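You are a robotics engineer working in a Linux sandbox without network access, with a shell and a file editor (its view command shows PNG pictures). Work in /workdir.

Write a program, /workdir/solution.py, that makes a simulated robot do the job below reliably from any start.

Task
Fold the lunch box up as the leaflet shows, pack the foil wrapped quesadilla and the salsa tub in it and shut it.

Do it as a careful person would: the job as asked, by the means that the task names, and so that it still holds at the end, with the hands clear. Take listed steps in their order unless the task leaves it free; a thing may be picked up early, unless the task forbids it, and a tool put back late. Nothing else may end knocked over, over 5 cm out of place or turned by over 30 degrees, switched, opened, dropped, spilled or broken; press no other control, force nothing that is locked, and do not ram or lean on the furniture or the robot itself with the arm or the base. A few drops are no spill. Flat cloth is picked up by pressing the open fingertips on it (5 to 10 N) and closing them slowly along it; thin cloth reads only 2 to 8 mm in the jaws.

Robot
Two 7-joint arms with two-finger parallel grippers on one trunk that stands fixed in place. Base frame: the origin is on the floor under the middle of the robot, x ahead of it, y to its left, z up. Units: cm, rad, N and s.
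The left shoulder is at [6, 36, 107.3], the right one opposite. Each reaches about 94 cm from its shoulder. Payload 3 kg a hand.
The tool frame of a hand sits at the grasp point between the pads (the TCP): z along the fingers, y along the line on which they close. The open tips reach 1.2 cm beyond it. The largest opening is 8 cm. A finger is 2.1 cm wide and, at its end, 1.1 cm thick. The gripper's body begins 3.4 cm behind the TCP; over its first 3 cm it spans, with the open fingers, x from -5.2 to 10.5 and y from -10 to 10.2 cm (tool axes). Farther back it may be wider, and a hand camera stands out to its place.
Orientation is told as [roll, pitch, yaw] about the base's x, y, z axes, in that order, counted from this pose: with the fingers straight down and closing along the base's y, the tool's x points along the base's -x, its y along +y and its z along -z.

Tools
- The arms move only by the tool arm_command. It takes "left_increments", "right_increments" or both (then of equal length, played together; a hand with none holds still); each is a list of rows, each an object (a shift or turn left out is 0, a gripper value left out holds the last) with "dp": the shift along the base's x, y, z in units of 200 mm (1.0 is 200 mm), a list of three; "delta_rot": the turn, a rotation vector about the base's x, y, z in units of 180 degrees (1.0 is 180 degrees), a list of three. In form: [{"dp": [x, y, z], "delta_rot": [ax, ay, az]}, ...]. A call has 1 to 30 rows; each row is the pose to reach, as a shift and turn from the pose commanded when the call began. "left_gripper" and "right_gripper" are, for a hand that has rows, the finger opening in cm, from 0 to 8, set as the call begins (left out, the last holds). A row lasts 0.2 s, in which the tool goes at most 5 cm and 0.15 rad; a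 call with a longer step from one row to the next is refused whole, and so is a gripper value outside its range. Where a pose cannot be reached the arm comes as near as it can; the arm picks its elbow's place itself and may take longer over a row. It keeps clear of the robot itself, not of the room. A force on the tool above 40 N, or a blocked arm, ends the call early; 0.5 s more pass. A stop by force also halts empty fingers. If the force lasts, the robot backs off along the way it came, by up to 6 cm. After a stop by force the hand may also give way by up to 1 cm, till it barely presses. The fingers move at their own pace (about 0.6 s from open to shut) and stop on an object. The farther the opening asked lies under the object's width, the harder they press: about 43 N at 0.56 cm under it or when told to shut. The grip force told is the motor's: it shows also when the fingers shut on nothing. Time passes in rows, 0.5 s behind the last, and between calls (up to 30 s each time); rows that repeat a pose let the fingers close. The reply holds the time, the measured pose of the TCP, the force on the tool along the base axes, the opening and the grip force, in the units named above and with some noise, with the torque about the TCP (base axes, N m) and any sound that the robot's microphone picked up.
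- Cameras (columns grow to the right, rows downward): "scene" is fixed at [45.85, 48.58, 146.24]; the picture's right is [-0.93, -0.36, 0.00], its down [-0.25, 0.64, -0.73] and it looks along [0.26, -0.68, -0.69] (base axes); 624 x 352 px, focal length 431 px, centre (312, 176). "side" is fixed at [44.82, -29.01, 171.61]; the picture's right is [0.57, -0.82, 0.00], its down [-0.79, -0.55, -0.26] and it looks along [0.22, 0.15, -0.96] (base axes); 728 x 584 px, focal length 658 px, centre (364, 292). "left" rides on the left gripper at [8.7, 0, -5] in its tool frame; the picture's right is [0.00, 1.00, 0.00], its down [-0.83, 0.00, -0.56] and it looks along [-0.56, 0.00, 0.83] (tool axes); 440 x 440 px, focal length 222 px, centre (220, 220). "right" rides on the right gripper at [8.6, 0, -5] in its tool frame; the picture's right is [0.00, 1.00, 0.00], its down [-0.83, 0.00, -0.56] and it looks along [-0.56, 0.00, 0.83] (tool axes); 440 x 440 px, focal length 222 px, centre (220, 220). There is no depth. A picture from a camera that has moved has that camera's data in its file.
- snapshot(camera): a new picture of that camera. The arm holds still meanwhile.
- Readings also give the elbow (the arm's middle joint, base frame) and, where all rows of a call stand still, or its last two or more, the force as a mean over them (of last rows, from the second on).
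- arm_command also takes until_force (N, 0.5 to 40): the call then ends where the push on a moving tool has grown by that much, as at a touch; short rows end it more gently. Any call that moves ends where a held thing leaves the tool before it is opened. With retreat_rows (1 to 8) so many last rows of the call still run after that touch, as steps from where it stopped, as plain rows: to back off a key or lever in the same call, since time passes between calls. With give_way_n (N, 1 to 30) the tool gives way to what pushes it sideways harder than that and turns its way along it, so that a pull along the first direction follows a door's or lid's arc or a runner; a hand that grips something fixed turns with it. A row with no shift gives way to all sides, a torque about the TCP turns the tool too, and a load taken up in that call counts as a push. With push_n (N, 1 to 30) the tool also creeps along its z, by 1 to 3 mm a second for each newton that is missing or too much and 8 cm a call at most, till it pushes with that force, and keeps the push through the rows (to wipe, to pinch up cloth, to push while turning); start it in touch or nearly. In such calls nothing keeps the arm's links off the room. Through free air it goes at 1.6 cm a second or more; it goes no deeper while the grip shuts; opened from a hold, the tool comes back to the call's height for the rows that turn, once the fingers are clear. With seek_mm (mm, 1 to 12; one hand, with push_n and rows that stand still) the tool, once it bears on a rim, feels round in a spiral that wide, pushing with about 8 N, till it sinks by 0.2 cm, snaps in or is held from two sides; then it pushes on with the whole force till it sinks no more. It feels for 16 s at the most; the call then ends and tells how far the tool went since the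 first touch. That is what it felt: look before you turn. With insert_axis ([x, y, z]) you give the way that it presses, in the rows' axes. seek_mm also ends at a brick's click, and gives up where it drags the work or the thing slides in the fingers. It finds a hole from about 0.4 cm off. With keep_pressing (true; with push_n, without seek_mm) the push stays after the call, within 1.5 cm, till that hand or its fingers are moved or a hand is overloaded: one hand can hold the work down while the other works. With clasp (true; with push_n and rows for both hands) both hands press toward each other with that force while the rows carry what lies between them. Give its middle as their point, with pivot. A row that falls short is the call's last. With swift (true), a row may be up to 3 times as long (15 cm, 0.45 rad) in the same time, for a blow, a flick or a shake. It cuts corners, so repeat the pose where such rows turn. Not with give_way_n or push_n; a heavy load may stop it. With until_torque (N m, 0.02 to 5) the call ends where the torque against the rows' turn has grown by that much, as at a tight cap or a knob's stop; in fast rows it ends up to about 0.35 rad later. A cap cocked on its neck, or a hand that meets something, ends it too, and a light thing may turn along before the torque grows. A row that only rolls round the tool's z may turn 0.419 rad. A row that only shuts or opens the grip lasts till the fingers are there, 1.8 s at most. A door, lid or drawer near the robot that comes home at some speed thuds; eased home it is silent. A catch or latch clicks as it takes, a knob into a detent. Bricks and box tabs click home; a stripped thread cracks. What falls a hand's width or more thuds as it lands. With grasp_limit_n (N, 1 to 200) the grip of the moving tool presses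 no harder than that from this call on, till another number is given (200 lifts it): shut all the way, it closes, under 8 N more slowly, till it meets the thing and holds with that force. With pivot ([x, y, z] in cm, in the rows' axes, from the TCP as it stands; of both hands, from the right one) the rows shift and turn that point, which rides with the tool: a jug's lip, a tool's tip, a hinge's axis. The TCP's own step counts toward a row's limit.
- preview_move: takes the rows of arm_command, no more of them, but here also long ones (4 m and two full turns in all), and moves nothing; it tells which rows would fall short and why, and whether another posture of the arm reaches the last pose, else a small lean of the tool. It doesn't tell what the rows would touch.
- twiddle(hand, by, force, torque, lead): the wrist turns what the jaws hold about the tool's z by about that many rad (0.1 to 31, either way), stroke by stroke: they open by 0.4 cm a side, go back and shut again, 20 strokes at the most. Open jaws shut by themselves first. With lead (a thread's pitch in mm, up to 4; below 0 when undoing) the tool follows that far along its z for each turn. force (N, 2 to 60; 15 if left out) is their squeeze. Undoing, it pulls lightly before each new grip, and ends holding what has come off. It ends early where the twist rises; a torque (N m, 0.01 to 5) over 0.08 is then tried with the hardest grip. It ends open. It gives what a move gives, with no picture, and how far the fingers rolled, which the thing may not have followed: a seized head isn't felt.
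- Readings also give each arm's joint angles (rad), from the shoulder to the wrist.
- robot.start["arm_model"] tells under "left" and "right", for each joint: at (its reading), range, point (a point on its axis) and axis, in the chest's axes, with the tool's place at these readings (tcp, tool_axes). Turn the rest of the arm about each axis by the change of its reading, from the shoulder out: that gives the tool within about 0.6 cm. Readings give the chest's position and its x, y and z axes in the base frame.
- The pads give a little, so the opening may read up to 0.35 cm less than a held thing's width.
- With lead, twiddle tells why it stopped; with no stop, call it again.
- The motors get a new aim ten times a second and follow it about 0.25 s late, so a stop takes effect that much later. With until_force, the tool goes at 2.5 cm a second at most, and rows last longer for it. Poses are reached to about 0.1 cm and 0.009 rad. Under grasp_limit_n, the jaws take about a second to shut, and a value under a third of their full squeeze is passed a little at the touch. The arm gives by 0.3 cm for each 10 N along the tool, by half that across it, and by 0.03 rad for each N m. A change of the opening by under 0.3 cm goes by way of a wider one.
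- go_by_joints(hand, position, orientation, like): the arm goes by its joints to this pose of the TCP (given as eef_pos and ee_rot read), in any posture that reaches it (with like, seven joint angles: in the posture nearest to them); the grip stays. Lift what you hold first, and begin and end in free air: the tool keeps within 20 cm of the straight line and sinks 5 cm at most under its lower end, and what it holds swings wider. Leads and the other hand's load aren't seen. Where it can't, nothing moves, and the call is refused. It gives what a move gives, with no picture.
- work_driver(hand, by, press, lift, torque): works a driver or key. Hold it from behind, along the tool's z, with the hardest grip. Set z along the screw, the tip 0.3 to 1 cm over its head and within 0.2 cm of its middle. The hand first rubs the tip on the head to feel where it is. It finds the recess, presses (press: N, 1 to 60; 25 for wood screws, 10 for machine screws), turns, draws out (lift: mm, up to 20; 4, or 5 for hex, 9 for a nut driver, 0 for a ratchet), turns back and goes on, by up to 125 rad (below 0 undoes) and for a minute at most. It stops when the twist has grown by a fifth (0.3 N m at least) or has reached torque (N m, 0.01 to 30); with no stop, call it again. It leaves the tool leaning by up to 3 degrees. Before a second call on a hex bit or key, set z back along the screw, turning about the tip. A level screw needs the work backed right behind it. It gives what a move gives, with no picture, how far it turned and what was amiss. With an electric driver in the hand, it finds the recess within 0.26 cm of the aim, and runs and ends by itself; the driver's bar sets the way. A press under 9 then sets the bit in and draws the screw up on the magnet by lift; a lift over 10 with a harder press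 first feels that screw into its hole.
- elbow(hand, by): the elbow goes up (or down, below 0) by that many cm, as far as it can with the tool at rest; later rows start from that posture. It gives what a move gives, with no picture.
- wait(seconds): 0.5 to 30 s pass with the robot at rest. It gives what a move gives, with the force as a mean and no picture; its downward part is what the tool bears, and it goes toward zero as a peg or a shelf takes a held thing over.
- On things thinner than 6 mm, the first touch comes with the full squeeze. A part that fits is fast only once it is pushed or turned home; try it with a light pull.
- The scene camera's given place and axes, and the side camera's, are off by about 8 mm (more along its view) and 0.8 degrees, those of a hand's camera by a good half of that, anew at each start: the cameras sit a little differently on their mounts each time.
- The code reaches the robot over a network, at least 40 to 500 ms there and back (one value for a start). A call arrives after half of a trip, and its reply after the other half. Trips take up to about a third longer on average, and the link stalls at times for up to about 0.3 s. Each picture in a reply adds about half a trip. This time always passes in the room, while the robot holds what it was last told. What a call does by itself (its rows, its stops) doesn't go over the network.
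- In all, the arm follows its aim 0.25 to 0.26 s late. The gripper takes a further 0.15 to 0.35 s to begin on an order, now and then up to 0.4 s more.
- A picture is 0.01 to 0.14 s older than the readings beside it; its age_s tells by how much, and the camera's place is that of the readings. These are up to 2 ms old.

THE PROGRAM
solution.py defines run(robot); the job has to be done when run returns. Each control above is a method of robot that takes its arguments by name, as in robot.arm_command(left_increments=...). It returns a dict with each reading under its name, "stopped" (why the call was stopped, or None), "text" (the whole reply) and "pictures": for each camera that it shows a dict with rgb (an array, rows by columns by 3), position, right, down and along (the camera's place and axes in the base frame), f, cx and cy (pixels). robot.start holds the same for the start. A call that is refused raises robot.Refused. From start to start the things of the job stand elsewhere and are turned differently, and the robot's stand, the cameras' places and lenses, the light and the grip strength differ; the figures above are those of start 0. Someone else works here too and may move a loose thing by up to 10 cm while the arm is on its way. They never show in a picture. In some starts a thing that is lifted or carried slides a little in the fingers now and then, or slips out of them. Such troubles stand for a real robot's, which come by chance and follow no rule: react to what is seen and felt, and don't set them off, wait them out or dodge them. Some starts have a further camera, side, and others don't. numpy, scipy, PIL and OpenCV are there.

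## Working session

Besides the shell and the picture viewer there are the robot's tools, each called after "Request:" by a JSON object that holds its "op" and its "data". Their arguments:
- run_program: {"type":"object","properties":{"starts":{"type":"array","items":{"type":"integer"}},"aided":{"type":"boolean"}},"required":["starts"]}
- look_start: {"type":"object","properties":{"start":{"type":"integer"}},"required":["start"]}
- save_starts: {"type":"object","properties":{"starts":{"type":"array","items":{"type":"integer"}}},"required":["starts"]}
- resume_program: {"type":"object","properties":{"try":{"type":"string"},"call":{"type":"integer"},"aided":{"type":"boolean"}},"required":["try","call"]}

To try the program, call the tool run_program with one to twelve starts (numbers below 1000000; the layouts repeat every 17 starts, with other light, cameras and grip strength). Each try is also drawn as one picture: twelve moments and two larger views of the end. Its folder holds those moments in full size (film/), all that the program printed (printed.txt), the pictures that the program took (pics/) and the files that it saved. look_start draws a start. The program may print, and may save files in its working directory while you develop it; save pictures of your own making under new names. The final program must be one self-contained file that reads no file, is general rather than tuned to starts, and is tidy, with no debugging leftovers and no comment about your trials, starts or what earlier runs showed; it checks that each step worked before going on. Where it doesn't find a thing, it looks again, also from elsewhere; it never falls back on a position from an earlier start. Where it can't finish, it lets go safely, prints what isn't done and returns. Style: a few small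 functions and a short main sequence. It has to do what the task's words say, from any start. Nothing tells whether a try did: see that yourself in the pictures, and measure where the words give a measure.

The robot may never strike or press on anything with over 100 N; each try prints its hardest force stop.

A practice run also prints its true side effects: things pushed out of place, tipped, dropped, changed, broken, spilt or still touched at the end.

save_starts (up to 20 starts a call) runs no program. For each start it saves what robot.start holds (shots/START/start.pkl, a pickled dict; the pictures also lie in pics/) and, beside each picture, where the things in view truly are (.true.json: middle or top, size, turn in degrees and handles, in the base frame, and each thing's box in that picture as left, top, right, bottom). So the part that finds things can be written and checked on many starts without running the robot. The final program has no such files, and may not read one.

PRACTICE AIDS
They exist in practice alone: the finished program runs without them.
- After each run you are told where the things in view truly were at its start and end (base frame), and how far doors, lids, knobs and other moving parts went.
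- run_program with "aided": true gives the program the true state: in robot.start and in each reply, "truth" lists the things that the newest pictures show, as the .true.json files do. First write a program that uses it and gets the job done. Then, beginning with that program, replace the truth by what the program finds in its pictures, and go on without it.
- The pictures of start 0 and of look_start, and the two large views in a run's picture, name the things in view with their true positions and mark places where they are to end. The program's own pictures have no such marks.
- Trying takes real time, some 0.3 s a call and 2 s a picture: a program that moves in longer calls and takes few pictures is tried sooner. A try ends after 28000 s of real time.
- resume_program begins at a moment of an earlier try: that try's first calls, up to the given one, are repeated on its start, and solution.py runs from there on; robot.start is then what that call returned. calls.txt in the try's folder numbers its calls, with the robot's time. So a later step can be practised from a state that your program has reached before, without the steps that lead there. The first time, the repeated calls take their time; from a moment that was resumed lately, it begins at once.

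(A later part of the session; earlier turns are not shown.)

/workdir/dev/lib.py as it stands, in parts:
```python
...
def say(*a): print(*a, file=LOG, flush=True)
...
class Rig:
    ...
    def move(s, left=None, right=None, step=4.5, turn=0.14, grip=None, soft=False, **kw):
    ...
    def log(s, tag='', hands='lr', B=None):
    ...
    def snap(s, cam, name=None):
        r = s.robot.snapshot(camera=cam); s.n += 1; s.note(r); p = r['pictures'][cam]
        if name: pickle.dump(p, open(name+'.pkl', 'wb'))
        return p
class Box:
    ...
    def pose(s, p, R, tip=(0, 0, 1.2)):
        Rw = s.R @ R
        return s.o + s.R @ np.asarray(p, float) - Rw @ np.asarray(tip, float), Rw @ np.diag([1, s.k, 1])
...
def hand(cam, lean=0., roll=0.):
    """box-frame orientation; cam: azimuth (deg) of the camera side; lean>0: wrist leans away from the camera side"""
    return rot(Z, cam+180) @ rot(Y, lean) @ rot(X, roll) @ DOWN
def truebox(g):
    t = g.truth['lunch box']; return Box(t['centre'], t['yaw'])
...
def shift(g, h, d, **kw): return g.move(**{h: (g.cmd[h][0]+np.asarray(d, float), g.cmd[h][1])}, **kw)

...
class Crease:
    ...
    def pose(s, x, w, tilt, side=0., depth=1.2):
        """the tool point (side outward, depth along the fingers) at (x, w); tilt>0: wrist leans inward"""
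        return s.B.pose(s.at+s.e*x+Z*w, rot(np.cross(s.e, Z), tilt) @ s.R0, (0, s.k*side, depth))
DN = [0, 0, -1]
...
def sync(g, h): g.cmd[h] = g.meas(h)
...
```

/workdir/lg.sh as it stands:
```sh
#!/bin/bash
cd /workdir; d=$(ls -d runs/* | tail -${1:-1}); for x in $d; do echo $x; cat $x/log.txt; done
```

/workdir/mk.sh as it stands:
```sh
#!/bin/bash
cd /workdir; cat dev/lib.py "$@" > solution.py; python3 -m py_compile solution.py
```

Request:
{"op": "resume_program", "data": {"try": "064_start14", "call": 137, "aided": true}}

```text
start 14: the program ran to its end; ended at 272 s after 11 calls; force stops 0; side effects: lunch left front ear is still touched; lunch back is still touched; lunch left dust is still touched; lunch right inner is still touched; picture: runs/066_start14/film.png
truly, at the start (base frame, cm): lunch box middle [46.8, -7.0, 74.1], turned -74.0 degrees; foil wrapped quesadilla middle [40.9, -37.6, 74.8], turned -6.0 degrees; lunch box inside top [47.2, -6.9, 74.3], turned -74.0 degrees; salsa tub middle [51.3, -33.1, 75.0], turned -116.0 degrees; lunch box left wall top middle [43.0, 6.3, 74.1], turned to 0.0 degrees (shut 90.0, open 0.0); lunch box left outer wall middle [43.8, 3.5, 74.1], turned to -0.0 degrees (shut 90.0, open 0.0); lunch box left inner wall middle [42.2, 9.0, 74.1], turned to 0.0 degrees (shut 90.0, open 0.0); lunch box left front ear middle [36.6, 0.8, 74.1], turned to -0.0 degrees (shut 90.0, open 0.0); lunch box right inner wall middle [51.4, -22.9, 74.1], turned to 0.0 degrees (shut 90.0, open 0.0); lunch box left back ear middle [51.3, 5.0, 74.1], turned to 0.0 degrees (shut 90.0, open 0.0); lunch box right wall top middle [50.7, -20.2, 74.1], turned to 0.0 degrees (shut 90.0, open 0.0); lunch box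 right front ear middle [42.3, -19.0, 74.1], turned to -0.0 degrees (shut 90.0, open 0.0); lunch box front wall middle [39.4, -9.1, 74.1], turned to 0.0 degrees (shut 90.0, open 0.0); green lid middle [41.8, 21.2, 75.2], turned 90.0 degrees; lunch box right outer wall middle [49.9, -17.4, 74.1], turned to -0.0 degrees (shut 90.0, open 0.0); lunch box back wall middle [54.3, -4.8, 74.1], turned to -0.0 degrees (shut 90.0, open 0.0)
truly, at the end (base frame, cm): lunch box middle [49.7, -10.3, 74.4], turned -90.0 degrees; foil wrapped quesadilla middle [40.9, -37.6, 74.8], turned -6.0 degrees; lunch box inside top [50.1, -10.3, 74.5], turned -90.0 degrees; salsa tub middle [52.0, -32.6, 75.0], turned -124.0 degrees; lunch box right outer wall middle [49.6, -18.6, 77.2], turned to 89.5 degrees (shut 90.0, open 0.0); lunch box right inner wall middle [49.6, -17.3, 77.6], turned to 100.8 degrees (shut 90.0, open 0.0); lunch box right front ear middle [46.7, -18.2, 77.0], turned to 89.5 degrees (shut 90.0, open 0.0); lunch box left back ear middle [53.3, -0.9, 76.6], turned to 54.5 degrees (shut 90.0, open 0.0); lunch box right wall top middle [49.6, -18.2, 79.9], turned to 64.1 degrees (shut 90.0, open 0.0); lunch box right back ear middle [52.8, -18.3, 77.2], turned to 89.4 degrees (shut 90.0, open 0.0); lunch box left outer wall middle [49.8, 0.6, 74.2], turned to 2.3 degrees (shut 90.0, open 0.0); lunch box left front ear middle [46.8, -1.7, 76.5], turned to 77.5 degrees (shut 90.0, open 0.0); lunch box left lid wing middle [55.7, -1.0, 84.4], turned to 1.1 degrees (shut 90.0, open 0.0); lunch box back wall middle [55.1, -10.3, 76.9], turned to 86.1 degrees (shut 90.0, open 0.0); lunch box front wall middle [44.5, -10.2, 76.9], turned to 91.7 degrees (shut 90.0, open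 0.0); lunch box right lid wing middle [55.6, -19.1, 84.9], turned to -0.3 degrees (shut 90.0, open 0.0)
truly, parts that move: lunch box left wall top turns from 90 (shut) to 0 (open) degrees: 0 at the start, 0 to 0 on the way, 0 at the end; lunch box left outer wall turns from 90 (shut) to 0 (open) degrees: -0 at the start, -0 to 2.3 on the way, 2.3 at the end; lunch box left inner wall turns from 90 (shut) to 0 (open) degrees: 0 at the start, 0 to 0 on the way, 0 at the end; lunch box left front ear turns from 90 (shut) to 0 (open) degrees: -0 at the start, -0 to 77.5 on the way, 77.5 at the end; lunch box right inner wall turns from 90 (shut) to 0 (open) degrees: 0 at the start, 0 to 111.1 on the way, 100.8 at the end; lunch box left back ear turns from 90 (shut) to 0 (open) degrees: 0 at the start, 0 to 54.5 on the way, 54.5 at the end; lunch box right wall top turns from 90 (shut) to 0 (open) degrees: 0 at the start, 0 to 70.5 on the way, 64.1 at the end; lunch box right front ear turns from 90 (shut) to 0 (open) degrees: -0 at the start, -0 to 89.5 on the way, 89.5 at the end
```

```bash
cd /workdir; ./lg.sh | cut -c1-250
```

```text
runs/066_start14
[0] start: l[52.34 -1.96 78.62] F[1.1 -0.4 13.8] g6.22 r[48.89 -18.25 77.06] F[0.0 -2.4 -0.6] g0.87 | BW=87 FW=92 LBE=54 LFE=77 RBE=90 RFE=90 RIW=110 ROW=90 RWT=70 @49.7,-10.3,-90
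[2] low: l[-8.34 2.65 4.61] F[0.5 1.3 14.7] g6.22 r[7.98 -1.08 2.39] F[-1.0 -0.9 1.0] g1.29 | BW=87 FW=92 LBE=54 LFE=77 RBE=90 RFE=90 RIW=110 ROW=90 RWT=67 @49.7,-10.3,-90
[3] down: r[8.05 -1.06 2.21] F[-1.9 -0.8 2.1] g1.28 | BW=87 FW=92 LBE=54 LFE=77 RBE=90 RFE=90 RIW=111 ROW=90 RWT=67 @49.7,-10.3,-90
[4] down: r[8.04 -1.03 2.14] F[-0.5 -2.6 5.4] g1.28 | BW=87 FW=92 LBE=54 LFE=77 RBE=90 RFE=90 RIW=111 ROW=90 RWT=68 @49.7,-10.3,-90
[5] down: r[8.03 -1.04 2.07] F[-1.3 -0.8 7.6] g1.28 e[0.01 -0.04 0.23] 0.2d | BW=87 FW=92 LBE=54 LFE=77 RBE=90 RFE=90 RIW=109 ROW=90 RWT=69 @49.7,-10.3,-90
[6] down: r[8.03 -1.04 2.00] F[0.9 -2.0 12.0] g1.28 e[0.01 -0.04 0.38] 0.3d | BW=86 FW=92 LBE=54 LFE=77 RBE=90 RFE=90 RIW=108 ROW=90 RWT=70 @49.7,-10.3,-90
[7] down: r[7.98 -1.02 1.93] F[-0.2 -2.2 17.5] g1.29 e[-0.04 -0.02 0.53] 0.4d | BW=86 FW=92 LBE=54 LFE=77 RBE=90 RFE=90 RIW=107 ROW=90 RWT=70 @49.7,-10.3,-90
[8] shut: l[-8.37 2.63 4.57] F[1.4 1.9 15.0] g6.22 r[7.95 -0.98 1.97] F[-2.1 0.7 22.2] g0.86 e[-0.07 0.02 0.57] 0.4d | BW=86 FW=92 LBE=54 LFE=76 RBE=90 RFE=90 RIW=110 ROW=90 RWT=70 @49.7,-10.3,-90
[9] open: l[-8.32 2.65 4.57] F[-0.5 2.0 15.2] g6.22 r[7.97 -0.98 2.12] F[0.5 -0.4 5.6] g2.97 e[-0.05 0.02 0.72] 0.4d | BW=86 FW=92 LBE=54 LFE=77 RBE=89 RFE=90 RIW=99 ROW=90 RWT=68 @49.7,-10.3,-90
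[10] up: l[-8.40 2.66 4.53] F[-1.0 2.4 12.5] g6.22 r[8.02 -1.08 3.34] F[-1.5 -0.3 -0.3] g2.96 | BW=86 FW=92 LBE=54 LFE=77 LOW=2 RBE=89 RFE=90 RIW=101 ROW=90 RWT=64 @49.7,-10.3,-90 tilt2
```

```bash
cd /workdir; cat > dev/e19.py <<'E'
def snd(g):
    s = [l for l in g.r['text'].split('\n') if 'ound' in l or 'lick' in l]
    if s: say('   SOUND', s)
def run(robot):
    g = Rig(robot)
    try:
        g.log('start'); B = truebox(g)
        g.move(right=[g.cmd['right']]*2, grip=1.5); sync(g, 'right'); sync(g, 'left')
        for gap in (5.8, 5.4):
            g.move(left=[g.cmd['left']]*3, grip=gap, push_n=15, insert_axis=DN, keep_pressing=True); g.log('closer', B=B); snd(g)
        g.move(right=B.pose((8, -1, 1.3), hand(270, 0, 1)), step=.3, grip=1.2); g.log('low', B=B)
        for i in range(5):
            shift(g, 'right', -Z*.22, step=.1); g.log('down', 'r', B=B); snd(g)
        g.move(right=[g.cmd['right']]*3, grip=0); g.log('shut', B=B); snd(g)
        g.move(right=[g.cmd['right']]*3, grip=3); g.log('open', B=B); snd(g)
        shift(g, 'right', Z*2); g.log('up', B=B); snd(g); g.snap('right')
    except Halt: say([l for l in g.r['text'].split('\n') if 'lean' in l])
E
./mk.sh dev/drag.py dev/s2.py dev/s3.py dev/s4.py dev/s5.py dev/e19.py
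```

```text
(no output)
```

Request:
{"op": "resume_program", "data": {"try": "064_start14", "call": 137, "aided": true}}

```text
start 14: the program ran to its end; ended at 277 s after 13 calls; force stops 0; side effects: lunch left front ear is still touched; lunch back is still touched; lunch right inner is still touched; lunch left roll is still touched; picture: runs/067_start14/film.png
truly, at the start (base frame, cm): lunch box middle [46.8, -7.0, 74.1], turned -74.0 degrees; foil wrapped quesadilla middle [40.9, -37.6, 74.8], turned -6.0 degrees; lunch box inside top [47.2, -6.9, 74.3], turned -74.0 degrees; salsa tub middle [51.3, -33.1, 75.0], turned -116.0 degrees; lunch box left wall top middle [43.0, 6.3, 74.1], turned to 0.0 degrees (shut 90.0, open 0.0); lunch box left outer wall middle [43.8, 3.5, 74.1], turned to -0.0 degrees (shut 90.0, open 0.0); lunch box left inner wall middle [42.2, 9.0, 74.1], turned to 0.0 degrees (shut 90.0, open 0.0); lunch box left front ear middle [36.6, 0.8, 74.1], turned to -0.0 degrees (shut 90.0, open 0.0); lunch box right inner wall middle [51.4, -22.9, 74.1], turned to 0.0 degrees (shut 90.0, open 0.0); lunch box left back ear middle [51.3, 5.0, 74.1], turned to 0.0 degrees (shut 90.0, open 0.0); lunch box right wall top middle [50.7, -20.2, 74.1], turned to 0.0 degrees (shut 90.0, open 0.0); lunch box right front ear middle [42.3, -19.0, 74.1], turned to -0.0 degrees (shut 90.0, open 0.0); lunch box front wall middle [39.4, -9.1, 74.1], turned to 0.0 degrees (shut 90.0, open 0.0); green lid middle [41.8, 21.2, 75.2], turned 90.0 degrees; lunch box right outer wall middle [49.9, -17.4, 74.1], turned to -0.0 degrees (shut 90.0, open 0.0); lunch box back wall middle [54.3, -4.8, 74.1], turned to -0.0 degrees (shut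 90.0, open 0.0)
truly, at the end (base frame, cm): lunch box middle [49.5, -10.3, 74.5], turned -89.0 degrees; foil wrapped quesadilla middle [40.9, -37.6, 74.8], turned -6.0 degrees; lunch box inside top [49.9, -10.3, 74.7], turned -89.0 degrees; salsa tub middle [52.0, -32.6, 75.0], turned -124.0 degrees; lunch box right outer wall middle [49.6, -18.5, 77.5], turned to 89.6 degrees (shut 90.0, open 0.0); lunch box right inner wall middle [49.6, -17.3, 77.8], turned to 100.5 degrees (shut 90.0, open 0.0); lunch box right front ear middle [46.7, -18.2, 77.3], turned to 89.5 degrees (shut 90.0, open 0.0); lunch box left back ear middle [52.9, -0.8, 76.6], turned to 54.5 degrees (shut 90.0, open 0.0); lunch box right wall top middle [49.6, -18.1, 80.2], turned to 65.4 degrees (shut 90.0, open 0.0); lunch box right back ear middle [52.7, -18.1, 77.4], turned to 89.4 degrees (shut 90.0, open 0.0); lunch box left outer wall middle [49.4, 0.6, 74.1], turned to 2.8 degrees (shut 90.0, open 0.0); lunch box left front ear middle [46.4, -1.8, 76.5], turned to 79.5 degrees (shut 90.0, open 0.0); lunch box left lid wing middle [55.2, -0.7, 84.4], turned to 1.2 degrees (shut 90.0, open 0.0); lunch box back wall middle [54.9, -10.1, 77.1], turned to 87.0 degrees (shut 90.0, open 0.0); lunch box front wall middle [44.3, -10.2, 77.0], turned to 91.7 degrees (shut 90.0, open 0.0); lunch box right lid wing middle [55.4, -18.8, 85.2], turned to -0.3 degrees (shut 90.0, open 0.0)
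truly, parts that move: lunch box left wall top turns from 90 (shut) to 0 (open) degrees: 0 at the start, 0 to 0 on the way, 0 at the end; lunch box left outer wall turns from 90 (shut) to 0 (open) degrees: -0 at the start, -0 to 2.8 on the way, 2.8 at the end; lunch box left inner wall turns from 90 (shut) to 0 (open) degrees: 0 at the start, 0 to 0 on the way, 0 at the end; lunch box left front ear turns from 90 (shut) to 0 (open) degrees: -0 at the start, -0 to 79.5 on the way, 79.5 at the end; lunch box right inner wall turns from 90 (shut) to 0 (open) degrees: 0 at the start, 0 to 113.3 on the way, 100.5 at the end; lunch box left back ear turns from 90 (shut) to 0 (open) degrees: 0 at the start, 0 to 54.5 on the way, 54.5 at the end; lunch box right wall top turns from 90 (shut) to 0 (open) degrees: 0 at the start, 0 to 70.3 on the way, 65.4 at the end; lunch box right front ear turns from 90 (shut) to 0 (open) degrees: -0 at the start, -0 to 89.6 on the way, 89.5 at the end
```

```bash
cd /workdir; ./lg.sh | cut -c1-250
```

```text
runs/067_start14
[0] start: l[52.34 -1.96 78.62] F[1.1 -0.4 13.8] g6.22 r[48.89 -18.25 77.06] F[0.0 -2.4 -0.6] g0.87 | BW=87 FW=92 LBE=54 LFE=77 RBE=90 RFE=90 RIW=110 ROW=90 RWT=70 @49.7,-10.3,-90
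[2] closer: l[-8.29 2.56 4.58] F[1.6 -0.2 14.9] g5.88 r[7.84 -0.82 3.17] F[-1.8 0.2 -1.0] g1.49 | BW=90 FW=92 LBE=54 LFE=78 RBE=89 RFE=90 RIW=106 ROW=89 RWT=68 @49.7,-10.3,-90 tilt1
[3] closer: l[-8.37 2.53 4.35] F[0.2 -0.5 9.8] g5.47 | BW=88 FW=92 LBE=54 LFE=78 RBE=89 RFE=90 RIW=105 ROW=89 RWT=67 @49.5,-10.3,-89 tilt1
[4] low: l[-8.28 2.59 4.25] F[0.6 -1.6 14.8] g5.47 r[8.04 -1.07 2.36] F[-3.1 0.6 0.2] g1.23 e[0.02 -0.07 -0.14] 0.1d | BW=88 FW=92 LBE=54 LFE=79 RBE=90 RFE=90 RIW=113 ROW=90 RWT=65 @49.5,-10.3,-89
[5] down: r[8.02 -0.99 2.25] F[-1.0 0.0 2.1] g1.15 | BW=88 FW=92 LBE=54 LFE=79 RBE=90 RFE=90 RIW=113 ROW=90 RWT=65 @49.5,-10.3,-89
[6] down: r[8.01 -1.00 2.17] F[-1.0 -1.5 3.6] g1.15 | BW=88 FW=92 LBE=54 LFE=79 RBE=90 RFE=90 RIW=113 ROW=90 RWT=66 @49.5,-10.3,-89
[7] down: r[7.99 -1.01 2.07] F[0.7 -4.3 9.5] g1.14 e[-0.03 -0.01 0.23] 0.0d | BW=88 FW=92 LBE=54 LFE=79 RBE=90 RFE=90 RIW=111 ROW=90 RWT=67 @49.5,-10.3,-89
[8] down: r[7.98 -1.01 2.02] F[0.8 -2.2 12.3] g1.14 e[-0.04 -0.01 0.40] 0.1d | BW=88 FW=92 LBE=54 LFE=79 RBE=90 RFE=90 RIW=109 ROW=90 RWT=69 @49.5,-10.3,-89
[9] down: r[8.00 -0.98 1.94] F[-1.0 -1.1 15.9] g1.15 e[-0.02 0.02 0.54] 0.1d | BW=88 FW=92 LBE=54 LFE=79 RBE=90 RFE=90 RIW=108 ROW=90 RWT=70 @49.5,-10.3,-89
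[10] shut: l[-8.31 2.58 4.20] F[1.3 1.5 14.6] g5.43 e[0.06 0.05 -0.15] 0.2d r[8.02 -0.98 1.94] F[-2.1 -1.1 16.5] g0.87 e[-0.00 0.02 0.54] 0.5d | BW=88 FW=92 LBE=54 LFE=79 RBE=90 RFE=90 RIW=110 ROW=90 RWT=70 @49.5,-10.3,-89
[11] open: l[-8.32 2.58 4.20] F[0.0 0.9 14.1] g5.43 e[0.05 0.05 -0.15] 0.2d r[8.03 -0.96 2.14] F[-0.3 -1.4 5.7] g2.96 e[0.01 0.04 0.74] 0.6d | BW=88 FW=92 LBE=54 LFE=78 RBE=90 RFE=90 RIW=99 ROW=90 RWT=68 @49.5,-10.3,-89
[12] up: l[-8.41 2.64 4.15] F[-0.6 1.6 13.3] g5.45 e[-0.04 0.11 -0.20] 0.2d r[8.02 -1.04 3.41] F[-1.9 -0.7 -0.6] g2.95 | BW=87 FW=92 LBE=54 LFE=80 LOW=3 RBE=89 RFE=90 RIW=100 ROW=90 RWT=66 @49.5,-10.3,-89 tilt3
```

```bash
cd /workdir; cat > dev/e19.py <<'E'
def snd(g):
    s = [l for l in g.r['text'].split('\n') if 'ound' in l or 'lick' in l]
    say('    gf', g.r['right_grasp_force'], s or '')
def run(robot):
    g = Rig(robot)
    try:
        g.log('start'); B = truebox(g)
        g.move(right=[g.cmd['right']]*2, grip=1.5); sync(g, 'right'); sync(g, 'left')
        g.move(left=[g.cmd['left']]*3, grip=5.8, push_n=15, insert_axis=DN, keep_pressing=True); g.log('closer', B=B); snd(g)
        g.move(right=B.pose((8, -1, 1.3), hand(270, 0, 0)), step=.3); g.log('low', B=B)
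        g.move(right=[g.cmd['right']]*3, grip=0, grasp_limit_n=7); g.log('soft', B=B); snd(g)
        for i in range(5):
            shift(g, 'right', -Z*.3, step=.1); g.log('down', 'r', B=B); snd(g)
        g.move(right=[g.cmd['right']]*3, grip=0, grasp_limit_n=14); g.log('shut', B=B); snd(g)
        g.move(right=[g.cmd['right']]*3, grip=3); g.log('open', B=B); snd(g)
        shift(g, 'right', Z*2); g.log('up', B=B); snd(g); g.snap('right')
    except Halt: say([l for l in g.r['text'].split('\n') if 'lean' in l])
E
./mk.sh dev/drag.py dev/s2.py dev/s3.py dev/s4.py dev/s5.py dev/e19.py
```

```text
(no output)
```

Request:
{"op": "resume_program", "data": {"try": "064_start14", "call": 137, "aided": true}}

```text
start 14: the program ran to its end; ended at 276 s after 13 calls; force stops 0; side effects: lunch left front ear is still touched; lunch back is still touched; lunch left dust is still touched; lunch right inner is still touched; picture: runs/068_start14/film.png
truly, at the start (base frame, cm): lunch box middle [46.8, -7.0, 74.1], turned -74.0 degrees; foil wrapped quesadilla middle [40.9, -37.6, 74.8], turned -6.0 degrees; lunch box inside top [47.2, -6.9, 74.3], turned -74.0 degrees; salsa tub middle [51.3, -33.1, 75.0], turned -116.0 degrees; lunch box left wall top middle [43.0, 6.3, 74.1], turned to 0.0 degrees (shut 90.0, open 0.0); lunch box left outer wall middle [43.8, 3.5, 74.1], turned to -0.0 degrees (shut 90.0, open 0.0); lunch box left inner wall middle [42.2, 9.0, 74.1], turned to 0.0 degrees (shut 90.0, open 0.0); lunch box left front ear middle [36.6, 0.8, 74.1], turned to -0.0 degrees (shut 90.0, open 0.0); lunch box right inner wall middle [51.4, -22.9, 74.1], turned to 0.0 degrees (shut 90.0, open 0.0); lunch box left back ear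 middle [51.3, 5.0, 74.1], turned to 0.0 degrees (shut 90.0, open 0.0); lunch box right wall top middle [50.7, -20.2, 74.1], turned to 0.0 degrees (shut 90.0, open 0.0); lunch box right front ear middle [42.3, -19.0, 74.1], turned to -0.0 degrees (shut 90.0, open 0.0); lunch box front wall middle [39.4, -9.1, 74.1], turned to 0.0 degrees (shut 90.0, open 0.0); green lid middle [41.8, 21.2, 75.2], turned 90.0 degrees; lunch box right outer wall middle [49.9, -17.4, 74.1], turned to -0.0 degrees (shut 90.0, open 0.0); lunch box back wall middle [54.3, -4.8, 74.1], turned to -0.0 degrees (shut 90.0, open 0.0)
truly, at the end (base frame, cm): lunch box middle [49.8, -10.3, 74.4], turned -90.0 degrees; foil wrapped quesadilla middle [40.9, -37.6, 74.8], turned -6.0 degrees; lunch box inside top [50.2, -10.3, 74.5], turned -90.0 degrees; salsa tub middle [52.0, -32.6, 75.0], turned -124.0 degrees; lunch box right outer wall middle [49.8, -18.6, 77.2], turned to 89.6 degrees (shut 90.0, open 0.0); lunch box right front ear middle [46.9, -18.2, 76.9], turned to 89.5 degrees (shut 90.0, open 0.0); lunch box right inner wall middle [49.8, -17.3, 77.5], turned to 100.7 degrees (shut 90.0, open 0.0); lunch box left back ear middle [53.2, -0.9, 76.6], turned to 54.5 degrees (shut 90.0, open 0.0); lunch box right wall top middle [49.8, -18.2, 79.8], turned to 65.2 degrees (shut 90.0, open 0.0); lunch box right back ear middle [52.8, -18.2, 77.0], turned to 89.4 degrees (shut 90.0, open 0.0); lunch box left outer wall middle [49.8, 0.6, 74.2], turned to 1.9 degrees (shut 90.0, open 0.0); lunch box left front ear middle [46.8, -1.7, 76.5], turned to 77.7 degrees (shut 90.0, open 0.0); lunch box left lid wing middle [55.2, -1.0, 84.4], turned to 0.7 degrees (shut 90.0, open 0.0); lunch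 box back wall middle [55.1, -10.2, 76.9], turned to 89.2 degrees (shut 90.0, open 0.0); lunch box front wall middle [44.6, -10.2, 76.9], turned to 91.7 degrees (shut 90.0, open 0.0); lunch box right lid wing middle [55.2, -19.0, 84.9], turned to -0.3 degrees (shut 90.0, open 0.0)
truly, parts that move: lunch box left wall top turns from 90 (shut) to 0 (open) degrees: 0 at the start, 0 to 0 on the way, 0 at the end; lunch box left outer wall turns from 90 (shut) to 0 (open) degrees: -0 at the start, -0 to 1.9 on the way, 1.9 at the end; lunch box left inner wall turns from 90 (shut) to 0 (open) degrees: 0 at the start, 0 to 0 on the way, 0 at the end; lunch box left front ear turns from 90 (shut) to 0 (open) degrees: -0 at the start, -0 to 78.2 on the way, 77.7 at the end; lunch box right inner wall turns from 90 (shut) to 0 (open) degrees: 0 at the start, 0 to 113 on the way, 100.7 at the end; lunch box left back ear turns from 90 (shut) to 0 (open) degrees: 0 at the start, 0 to 54.5 on the way, 54.5 at the end; lunch box right wall top turns from 90 (shut) to 0 (open) degrees: 0 at the start, 0 to 69.9 on the way, 65.2 at the end; lunch box right front ear turns from 90 (shut) to 0 (open) degrees: -0 at the start, -0 to 89.6 on the way, 89.5 at the end
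```

```bash
cd /workdir; ./lg.sh | cut -c1-250
```

```text
runs/068_start14
[0] start: l[52.34 -1.96 78.62] F[1.1 -0.4 13.8] g6.22 r[48.89 -18.25 77.06] F[0.0 -2.4 -0.6] g0.87 | BW=87 FW=92 LBE=54 LFE=77 RBE=90 RFE=90 RIW=110 ROW=90 RWT=70 @49.7,-10.3,-90
[2] closer: l[-8.29 2.56 4.58] F[1.6 -0.2 14.9] g5.88 r[7.84 -0.82 3.17] F[-1.8 0.2 -1.0] g1.49 | BW=90 FW=92 LBE=54 LFE=78 RBE=89 RFE=90 RIW=106 ROW=89 RWT=68 @49.7,-10.3,-90 tilt1
    gf 0.9 
[3] low: l[-8.29 2.57 4.57] F[-0.0 -1.0 14.0] g5.88 r[7.98 -1.06 2.41] F[-1.3 -0.7 0.9] g1.49 | BW=90 FW=92 LBE=54 LFE=78 RBE=90 RFE=90 RIW=110 ROW=90 RWT=67 @49.7,-10.3,-90
[4] soft: l[-8.32 2.58 4.56] F[0.3 -0.1 13.9] g5.87 r[7.99 -1.01 2.39] F[0.5 -1.0 1.0] g0.90 | BW=90 FW=92 LBE=54 LFE=77 RBE=90 RFE=90 RIW=113 ROW=90 RWT=67 @49.7,-10.3,-90
    gf 24.3 
[5] down: r[8.00 -1.01 2.29] F[-0.0 -0.8 5.1] g0.90 | BW=90 FW=92 LBE=54 LFE=77 RBE=90 RFE=90 RIW=113 ROW=90 RWT=67 @49.7,-10.3,-90
    gf 23.1 
[6] down: r[8.00 -1.01 2.29] F[1.3 -3.0 13.7] g0.90 e[-0.00 -0.01 0.39] 0.3d | BW=90 FW=92 LBE=54 LFE=77 RBE=90 RFE=90 RIW=113 ROW=90 RWT=67 @49.7,-10.3,-90
    gf 23.4 
[7] down: r[8.00 -1.00 2.29] F[3.1 -6.5 21.7] g0.90 e[0.00 0.00 0.69] 0.3d | BW=90 FW=92 LBE=54 LFE=77 RBE=90 RFE=90 RIW=113 ROW=90 RWT=67 @49.7,-10.3,-90
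    gf 24.1 
[8] down: r[7.99 -0.99 2.28] F[3.6 -5.3 30.0] g0.90 e[-0.01 0.01 0.98] 0.2d | BW=90 FW=92 LBE=54 LFE=77 RBE=90 RFE=90 RIW=113 ROW=90 RWT=67 @49.8,-10.3,-90
    gf 24.0 
[9] down: r[8.00 -0.96 2.21] F[5.3 -8.1 33.4] g0.90 e[0.00 0.04 1.21] 0.4d | BW=90 FW=92 LBE=54 LFE=77 RBE=90 RFE=90 RIW=112 ROW=90 RWT=68 @49.8,-10.3,-90
    gf 23.9 
[10] shut: l[-8.32 2.58 4.54] F[0.1 2.5 14.1] g5.83 r[8.00 -0.95 2.20] F[4.6 -6.3 33.8] g0.90 e[0.00 0.05 1.20] 0.4d | BW=90 FW=92 LBE=54 LFE=77 RBE=90 RFE=90 RIW=112 ROW=90 RWT=68 @49.8,-10.3,-90
    gf 24.2 
[11] open: l[-8.30 2.62 4.53] F[0.6 0.7 14.5] g5.84 r[8.03 -0.92 2.19] F[0.9 -0.4 2.2] g2.97 e[0.03 0.08 1.19] 0.2d | BW=89 FW=92 LBE=54 LFE=78 RBE=90 RFE=90 RIW=102 ROW=90 RWT=68 @49.8,-10.3,-90
    gf 0.1 
[12] up: l[-8.36 2.62 4.48] F[-0.9 1.6 14.2] g5.85 r[7.96 -1.19 2.94] F[-1.6 0.4 0.7] g3.01 e[-0.04 -0.19 -0.06] 0.2d | BW=89 FW=92 LBE=54 LFE=78 LOW=2 RBE=89 RFE=90 RIW=100 ROW=90 RWT=65 @49.8,-10.3,-90 tilt2
    gf 0.7 
```

```bash
cd /workdir; cat > dev/e19.py <<'E'
def snd(g):
    s = [l for l in g.r['text'].split('\n') if 'ound' in l or 'lick' in l]
    say('    gf', g.r['right_grasp_force'], s or '')
def run(robot):
    g = Rig(robot)
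    try:
        g.log('start'); B = truebox(g)
        g.move(right=[g.cmd['right']]*2, grip=4); sync(g, 'right'); sync(g, 'left')
        g.move(left=[g.cmd['left']]*3, grip=5.8, push_n=15, insert_axis=DN, keep_pressing=True); g.log('closer', B=B); snd(g)
        g.move(right=B.pose((8, -1, 1.1), hand(270, 0, 0)), step=.3); g.log('low', B=B)
        for i in range(3):
            shift(g, 'right', -Z*.35, step=.1); g.log('down', 'r', B=B); snd(g)
        for gap in (3, 2.4, 2, 1.6, 1.25, .9, 0, 1.1, 3):
            g.move(right=[g.cmd['right']]*3, grip=gap); g.log(f'gap {gap}', 'r', B=B); snd(g)
        shift(g, 'right', Z*2); g.log('up', B=B); snd(g); g.snap('right')
    except Halt: say([l for l in g.r['text'].split('\n') if 'lean' in l])
E
./mk.sh dev/drag.py dev/s2.py dev/s3.py dev/s4.py dev/s5.py dev/e19.py
```

```text
(no output)
```

Request:
{"op": "resume_program", "data": {"try": "064_start14", "call": 137, "aided": true}}

```text
start 14: the program ran to its end; ended at 284 s after 17 calls; force stops 0; side effects: lunch left front ear is still touched; lunch back is still touched; lunch right inner is still touched; picture: runs/069_start14/film.png
truly, at the start (base frame, cm): lunch box middle [46.8, -7.0, 74.1], turned -74.0 degrees; foil wrapped quesadilla middle [40.9, -37.6, 74.8], turned -6.0 degrees; lunch box inside top [47.2, -6.9, 74.3], turned -74.0 degrees; salsa tub middle [51.3, -33.1, 75.0], turned -116.0 degrees; lunch box left wall top middle [43.0, 6.3, 74.1], turned to 0.0 degrees (shut 90.0, open 0.0); lunch box left outer wall middle [43.8, 3.5, 74.1], turned to -0.0 degrees (shut 90.0, open 0.0); lunch box left inner wall middle [42.2, 9.0, 74.1], turned to 0.0 degrees (shut 90.0, open 0.0); lunch box left front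 ear middle [36.6, 0.8, 74.1], turned to -0.0 degrees (shut 90.0, open 0.0); lunch box right inner wall middle [51.4, -22.9, 74.1], turned to 0.0 degrees (shut 90.0, open 0.0); lunch box left back ear middle [51.3, 5.0, 74.1], turned to 0.0 degrees (shut 90.0, open 0.0); lunch box right wall top middle [50.7, -20.2, 74.1], turned to 0.0 degrees (shut 90.0, open 0.0); lunch box right front ear middle [42.3, -19.0, 74.1], turned to -0.0 degrees (shut 90.0, open 0.0); lunch box front wall middle [39.4, -9.1, 74.1], turned to 0.0 degrees (shut 90.0, open 0.0); green lid middle [41.8, 21.2, 75.2], turned 90.0 degrees; lunch box right outer wall middle [49.9, -17.4, 74.1], turned to -0.0 degrees (shut 90.0, open 0.0); lunch box back wall middle [54.3, -4.8, 74.1], turned to -0.0 degrees (shut 90.0, open 0.0)
truly, at the end (base frame, cm): lunch box middle [49.7, -10.3, 74.4], turned -90.0 degrees; foil wrapped quesadilla middle [40.9, -37.6, 74.8], turned -6.0 degrees; lunch box inside top [50.1, -10.3, 74.6], turned -90.0 degrees; salsa tub middle [52.0, -32.6, 75.0], turned -124.0 degrees; lunch box right outer wall middle [49.6, -18.6, 77.3], turned to 89.1 degrees (shut 90.0, open 0.0); lunch box right inner wall middle [49.6, -17.3, 77.6], turned to 97.3 degrees (shut 90.0, open 0.0); lunch box right front ear middle [46.7, -18.2, 77.0], turned to 89.4 degrees (shut 90.0, open 0.0); lunch box left back ear middle [53.2, -0.9, 76.6], turned to 54.5 degrees (shut 90.0, open 0.0); lunch box right wall top middle [49.6, -18.2, 79.9], turned to 68.3 degrees (shut 90.0, open 0.0); lunch box right back ear middle [52.7, -18.2, 77.2], turned to 89.4 degrees (shut 90.0, open 0.0); lunch box left outer wall middle [49.8, 0.6, 74.2], turned to 2.4 degrees (shut 90.0, open 0.0);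 lunch box left front ear middle [46.8, -1.7, 76.5], turned to 77.9 degrees (shut 90.0, open 0.0); lunch box left lid wing middle [55.2, -0.9, 84.4], turned to 0.7 degrees (shut 90.0, open 0.0); lunch box back wall middle [55.0, -10.2, 77.0], turned to 88.7 degrees (shut 90.0, open 0.0); lunch box front wall middle [44.5, -10.1, 76.9], turned to 91.7 degrees (shut 90.0, open 0.0); lunch box right lid wing middle [55.1, -19.0, 85.0], turned to -0.3 degrees (shut 90.0, open 0.0)
truly, parts that move: lunch box left wall top turns from 90 (shut) to 0 (open) degrees: 0 at the start, 0 to 0 on the way, 0 at the end; lunch box left outer wall turns from 90 (shut) to 0 (open) degrees: -0 at the start, -0 to 2.4 on the way, 2.4 at the end; lunch box left inner wall turns from 90 (shut) to 0 (open) degrees: 0 at the start, 0 to 0 on the way, 0 at the end; lunch box left front ear turns from 90 (shut) to 0 (open) degrees: -0 at the start, -0 to 78.9 on the way, 77.9 at the end; lunch box right inner wall turns from 90 (shut) to 0 (open) degrees: 0 at the start, 0 to 110.2 on the way, 97.3 at the end; lunch box left back ear turns from 90 (shut) to 0 (open) degrees: 0 at the start, 0 to 54.5 on the way, 54.5 at the end; lunch box right wall top turns from 90 (shut) to 0 (open) degrees: 0 at the start, 0 to 81.4 on the way, 68.3 at the end; lunch box right front ear turns from 90 (shut) to 0 (open) degrees: -0 at the start, -0 to 89.7 on the way, 89.4 at the end
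```

```bash
cd /workdir; ./lg.sh | cut -c1-250 | sed 's/LBE=54 //'
```

```text
runs/069_start14
[0] start: l[52.34 -1.96 78.62] F[1.1 -0.4 13.8] g6.22 r[48.89 -18.25 77.06] F[0.0 -2.4 -0.6] g0.87 | BW=87 FW=92 LFE=77 RBE=90 RFE=90 RIW=110 ROW=90 RWT=70 @49.7,-10.3,-90
[2] closer: l[-8.25 2.56 4.60] F[1.9 1.3 14.6] g5.87 r[7.85 -0.83 3.17] F[-1.1 -0.2 -0.8] g3.99 | BW=90 FW=92 LFE=79 RBE=89 RFE=89 RIW=94 ROW=88 RWT=62 @49.7,-10.3,-90
    gf 0.2 
[3] low: l[-8.26 2.56 4.59] F[1.2 1.4 14.3] g5.86 r[8.04 -1.06 2.31] F[-0.9 0.7 1.3] g3.97 | BW=90 FW=92 LFE=78 RBE=89 RFE=89 RIW=101 ROW=88 RWT=60 @49.7,-10.3,-90
[4] down: r[8.03 -1.05 2.16] F[-0.6 -2.2 9.5] g4.03 e[0.03 -0.05 0.21] 0.3d | BW=90 FW=92 LFE=78 RBE=89 RFE=89 RIW=100 ROW=88 RWT=62 @49.7,-10.3,-90
    gf 0.3 
[5] down: r[7.98 -1.03 2.04] F[-0.2 -2.3 14.9] g4.03 e[-0.02 -0.03 0.44] 0.3d | BW=90 FW=92 LFE=78 RBE=89 RFE=89 RIW=92 ROW=88 RWT=70 @49.7,-10.3,-90
    gf 0.0 
[6] down: r[7.94 -1.03 1.94] F[1.6 -3.2 20.4] g4.03 e[-0.06 -0.03 0.69] 0.3d | BW=90 FW=92 LFE=78 RBE=89 RFE=89 RIW=85 ROW=88 RWT=77 @49.7,-10.3,-90
    gf 0.2 
[7] gap 3: r[7.90 -1.03 1.88] F[-0.6 -3.8 20.3] g2.96 e[-0.10 -0.03 0.63] 0.2d | BW=90 FW=92 LFE=78 RBE=89 RFE=89 RIW=86 ROW=89 RWT=81 @49.7,-10.3,-90
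    gf 0.6 
[8] gap 2.4: r[7.69 -1.02 1.91] F[-4.8 -3.1 19.2] g2.45 e[-0.31 -0.02 0.66] 0.6d | BW=90 FW=92 LFE=78 RBE=90 RFE=90 RIW=88 ROW=90 RWT=79 @49.7,-10.3,-90
    gf 2.8 
[9] gap 2: r[7.57 -0.94 1.90] F[-7.8 -2.4 18.7] g2.12 e[-0.43 0.06 0.65] 0.5d | BW=89 FW=92 LFE=78 RBE=90 RFE=90 RIW=91 ROW=90 RWT=76 @49.7,-10.3,-90
    gf 4.4 
[10] gap 1.6: r[7.56 -0.94 1.90] F[-7.2 1.3 16.7] g1.79 e[-0.44 0.06 0.65] 0.3d | BW=89 FW=92 LFE=78 RBE=90 RFE=90 RIW=95 ROW=90 RWT=74 @49.7,-10.3,-90
    gf 5.6 
[11] gap 1.25: r[7.72 -0.96 1.92] F[-4.2 1.4 19.6] g1.45 e[-0.28 0.04 0.67] 0.4d | BW=89 FW=92 LFE=78 RBE=90 RFE=90 RIW=102 ROW=90 RWT=72 @49.7,-10.3,-90
    gf 10.8 
[12] gap 0.9: r[7.91 -0.92 1.91] F[-1.3 -3.9 19.6] g1.10 e[-0.09 0.08 0.66] 0.3d | BW=89 FW=92 LFE=77 RBE=90 RFE=90 RIW=107 ROW=90 RWT=71 @49.7,-10.3,-90
    gf 9.8 
[13] gap 0: r[7.98 -0.94 1.92] F[1.9 -3.3 16.6] g0.89 e[-0.02 0.06 0.67] 0.3d | BW=89 FW=92 LFE=78 RBE=90 RFE=90 RIW=110 ROW=90 RWT=70 @49.7,-10.3,-90
    gf 37.2 
[14] gap 1.1: r[7.90 -0.92 2.11] F[-0.5 0.4 4.6] g1.09 e[-0.10 0.08 0.86] 0.3d | BW=89 FW=92 LFE=77 RBE=90 RFE=90 RIW=108 ROW=90 RWT=70 @49.7,-10.3,-90
    gf 1.1 
[15] gap 3: r[7.92 -0.94 2.25] F[0.7 -0.3 1.0] g3.01 e[-0.08 0.06 1.00] 0.4d | BW=89 FW=92 LFE=77 RBE=89 RFE=89 RIW=98 ROW=89 RWT=70 @49.7,-10.3,-90
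    gf 0.0 
[16] up: l[-8.43 2.64 4.46] F[-0.3 0.9 15.3] g5.82 e[-0.18 0.08 -0.14] 0.5d r[7.91 -1.07 3.10] F[-1.2 0.7 -0.6] g3.02 e[-0.09 -0.07 -0.15] 0.3d | BW=89 FW=92 LFE=78 LOW=2 RBE=89 RFE=89 RIW=97 ROW=89 RWT=68 @49.7,-10.3,-90 tilt2
    gf 0.9 
```

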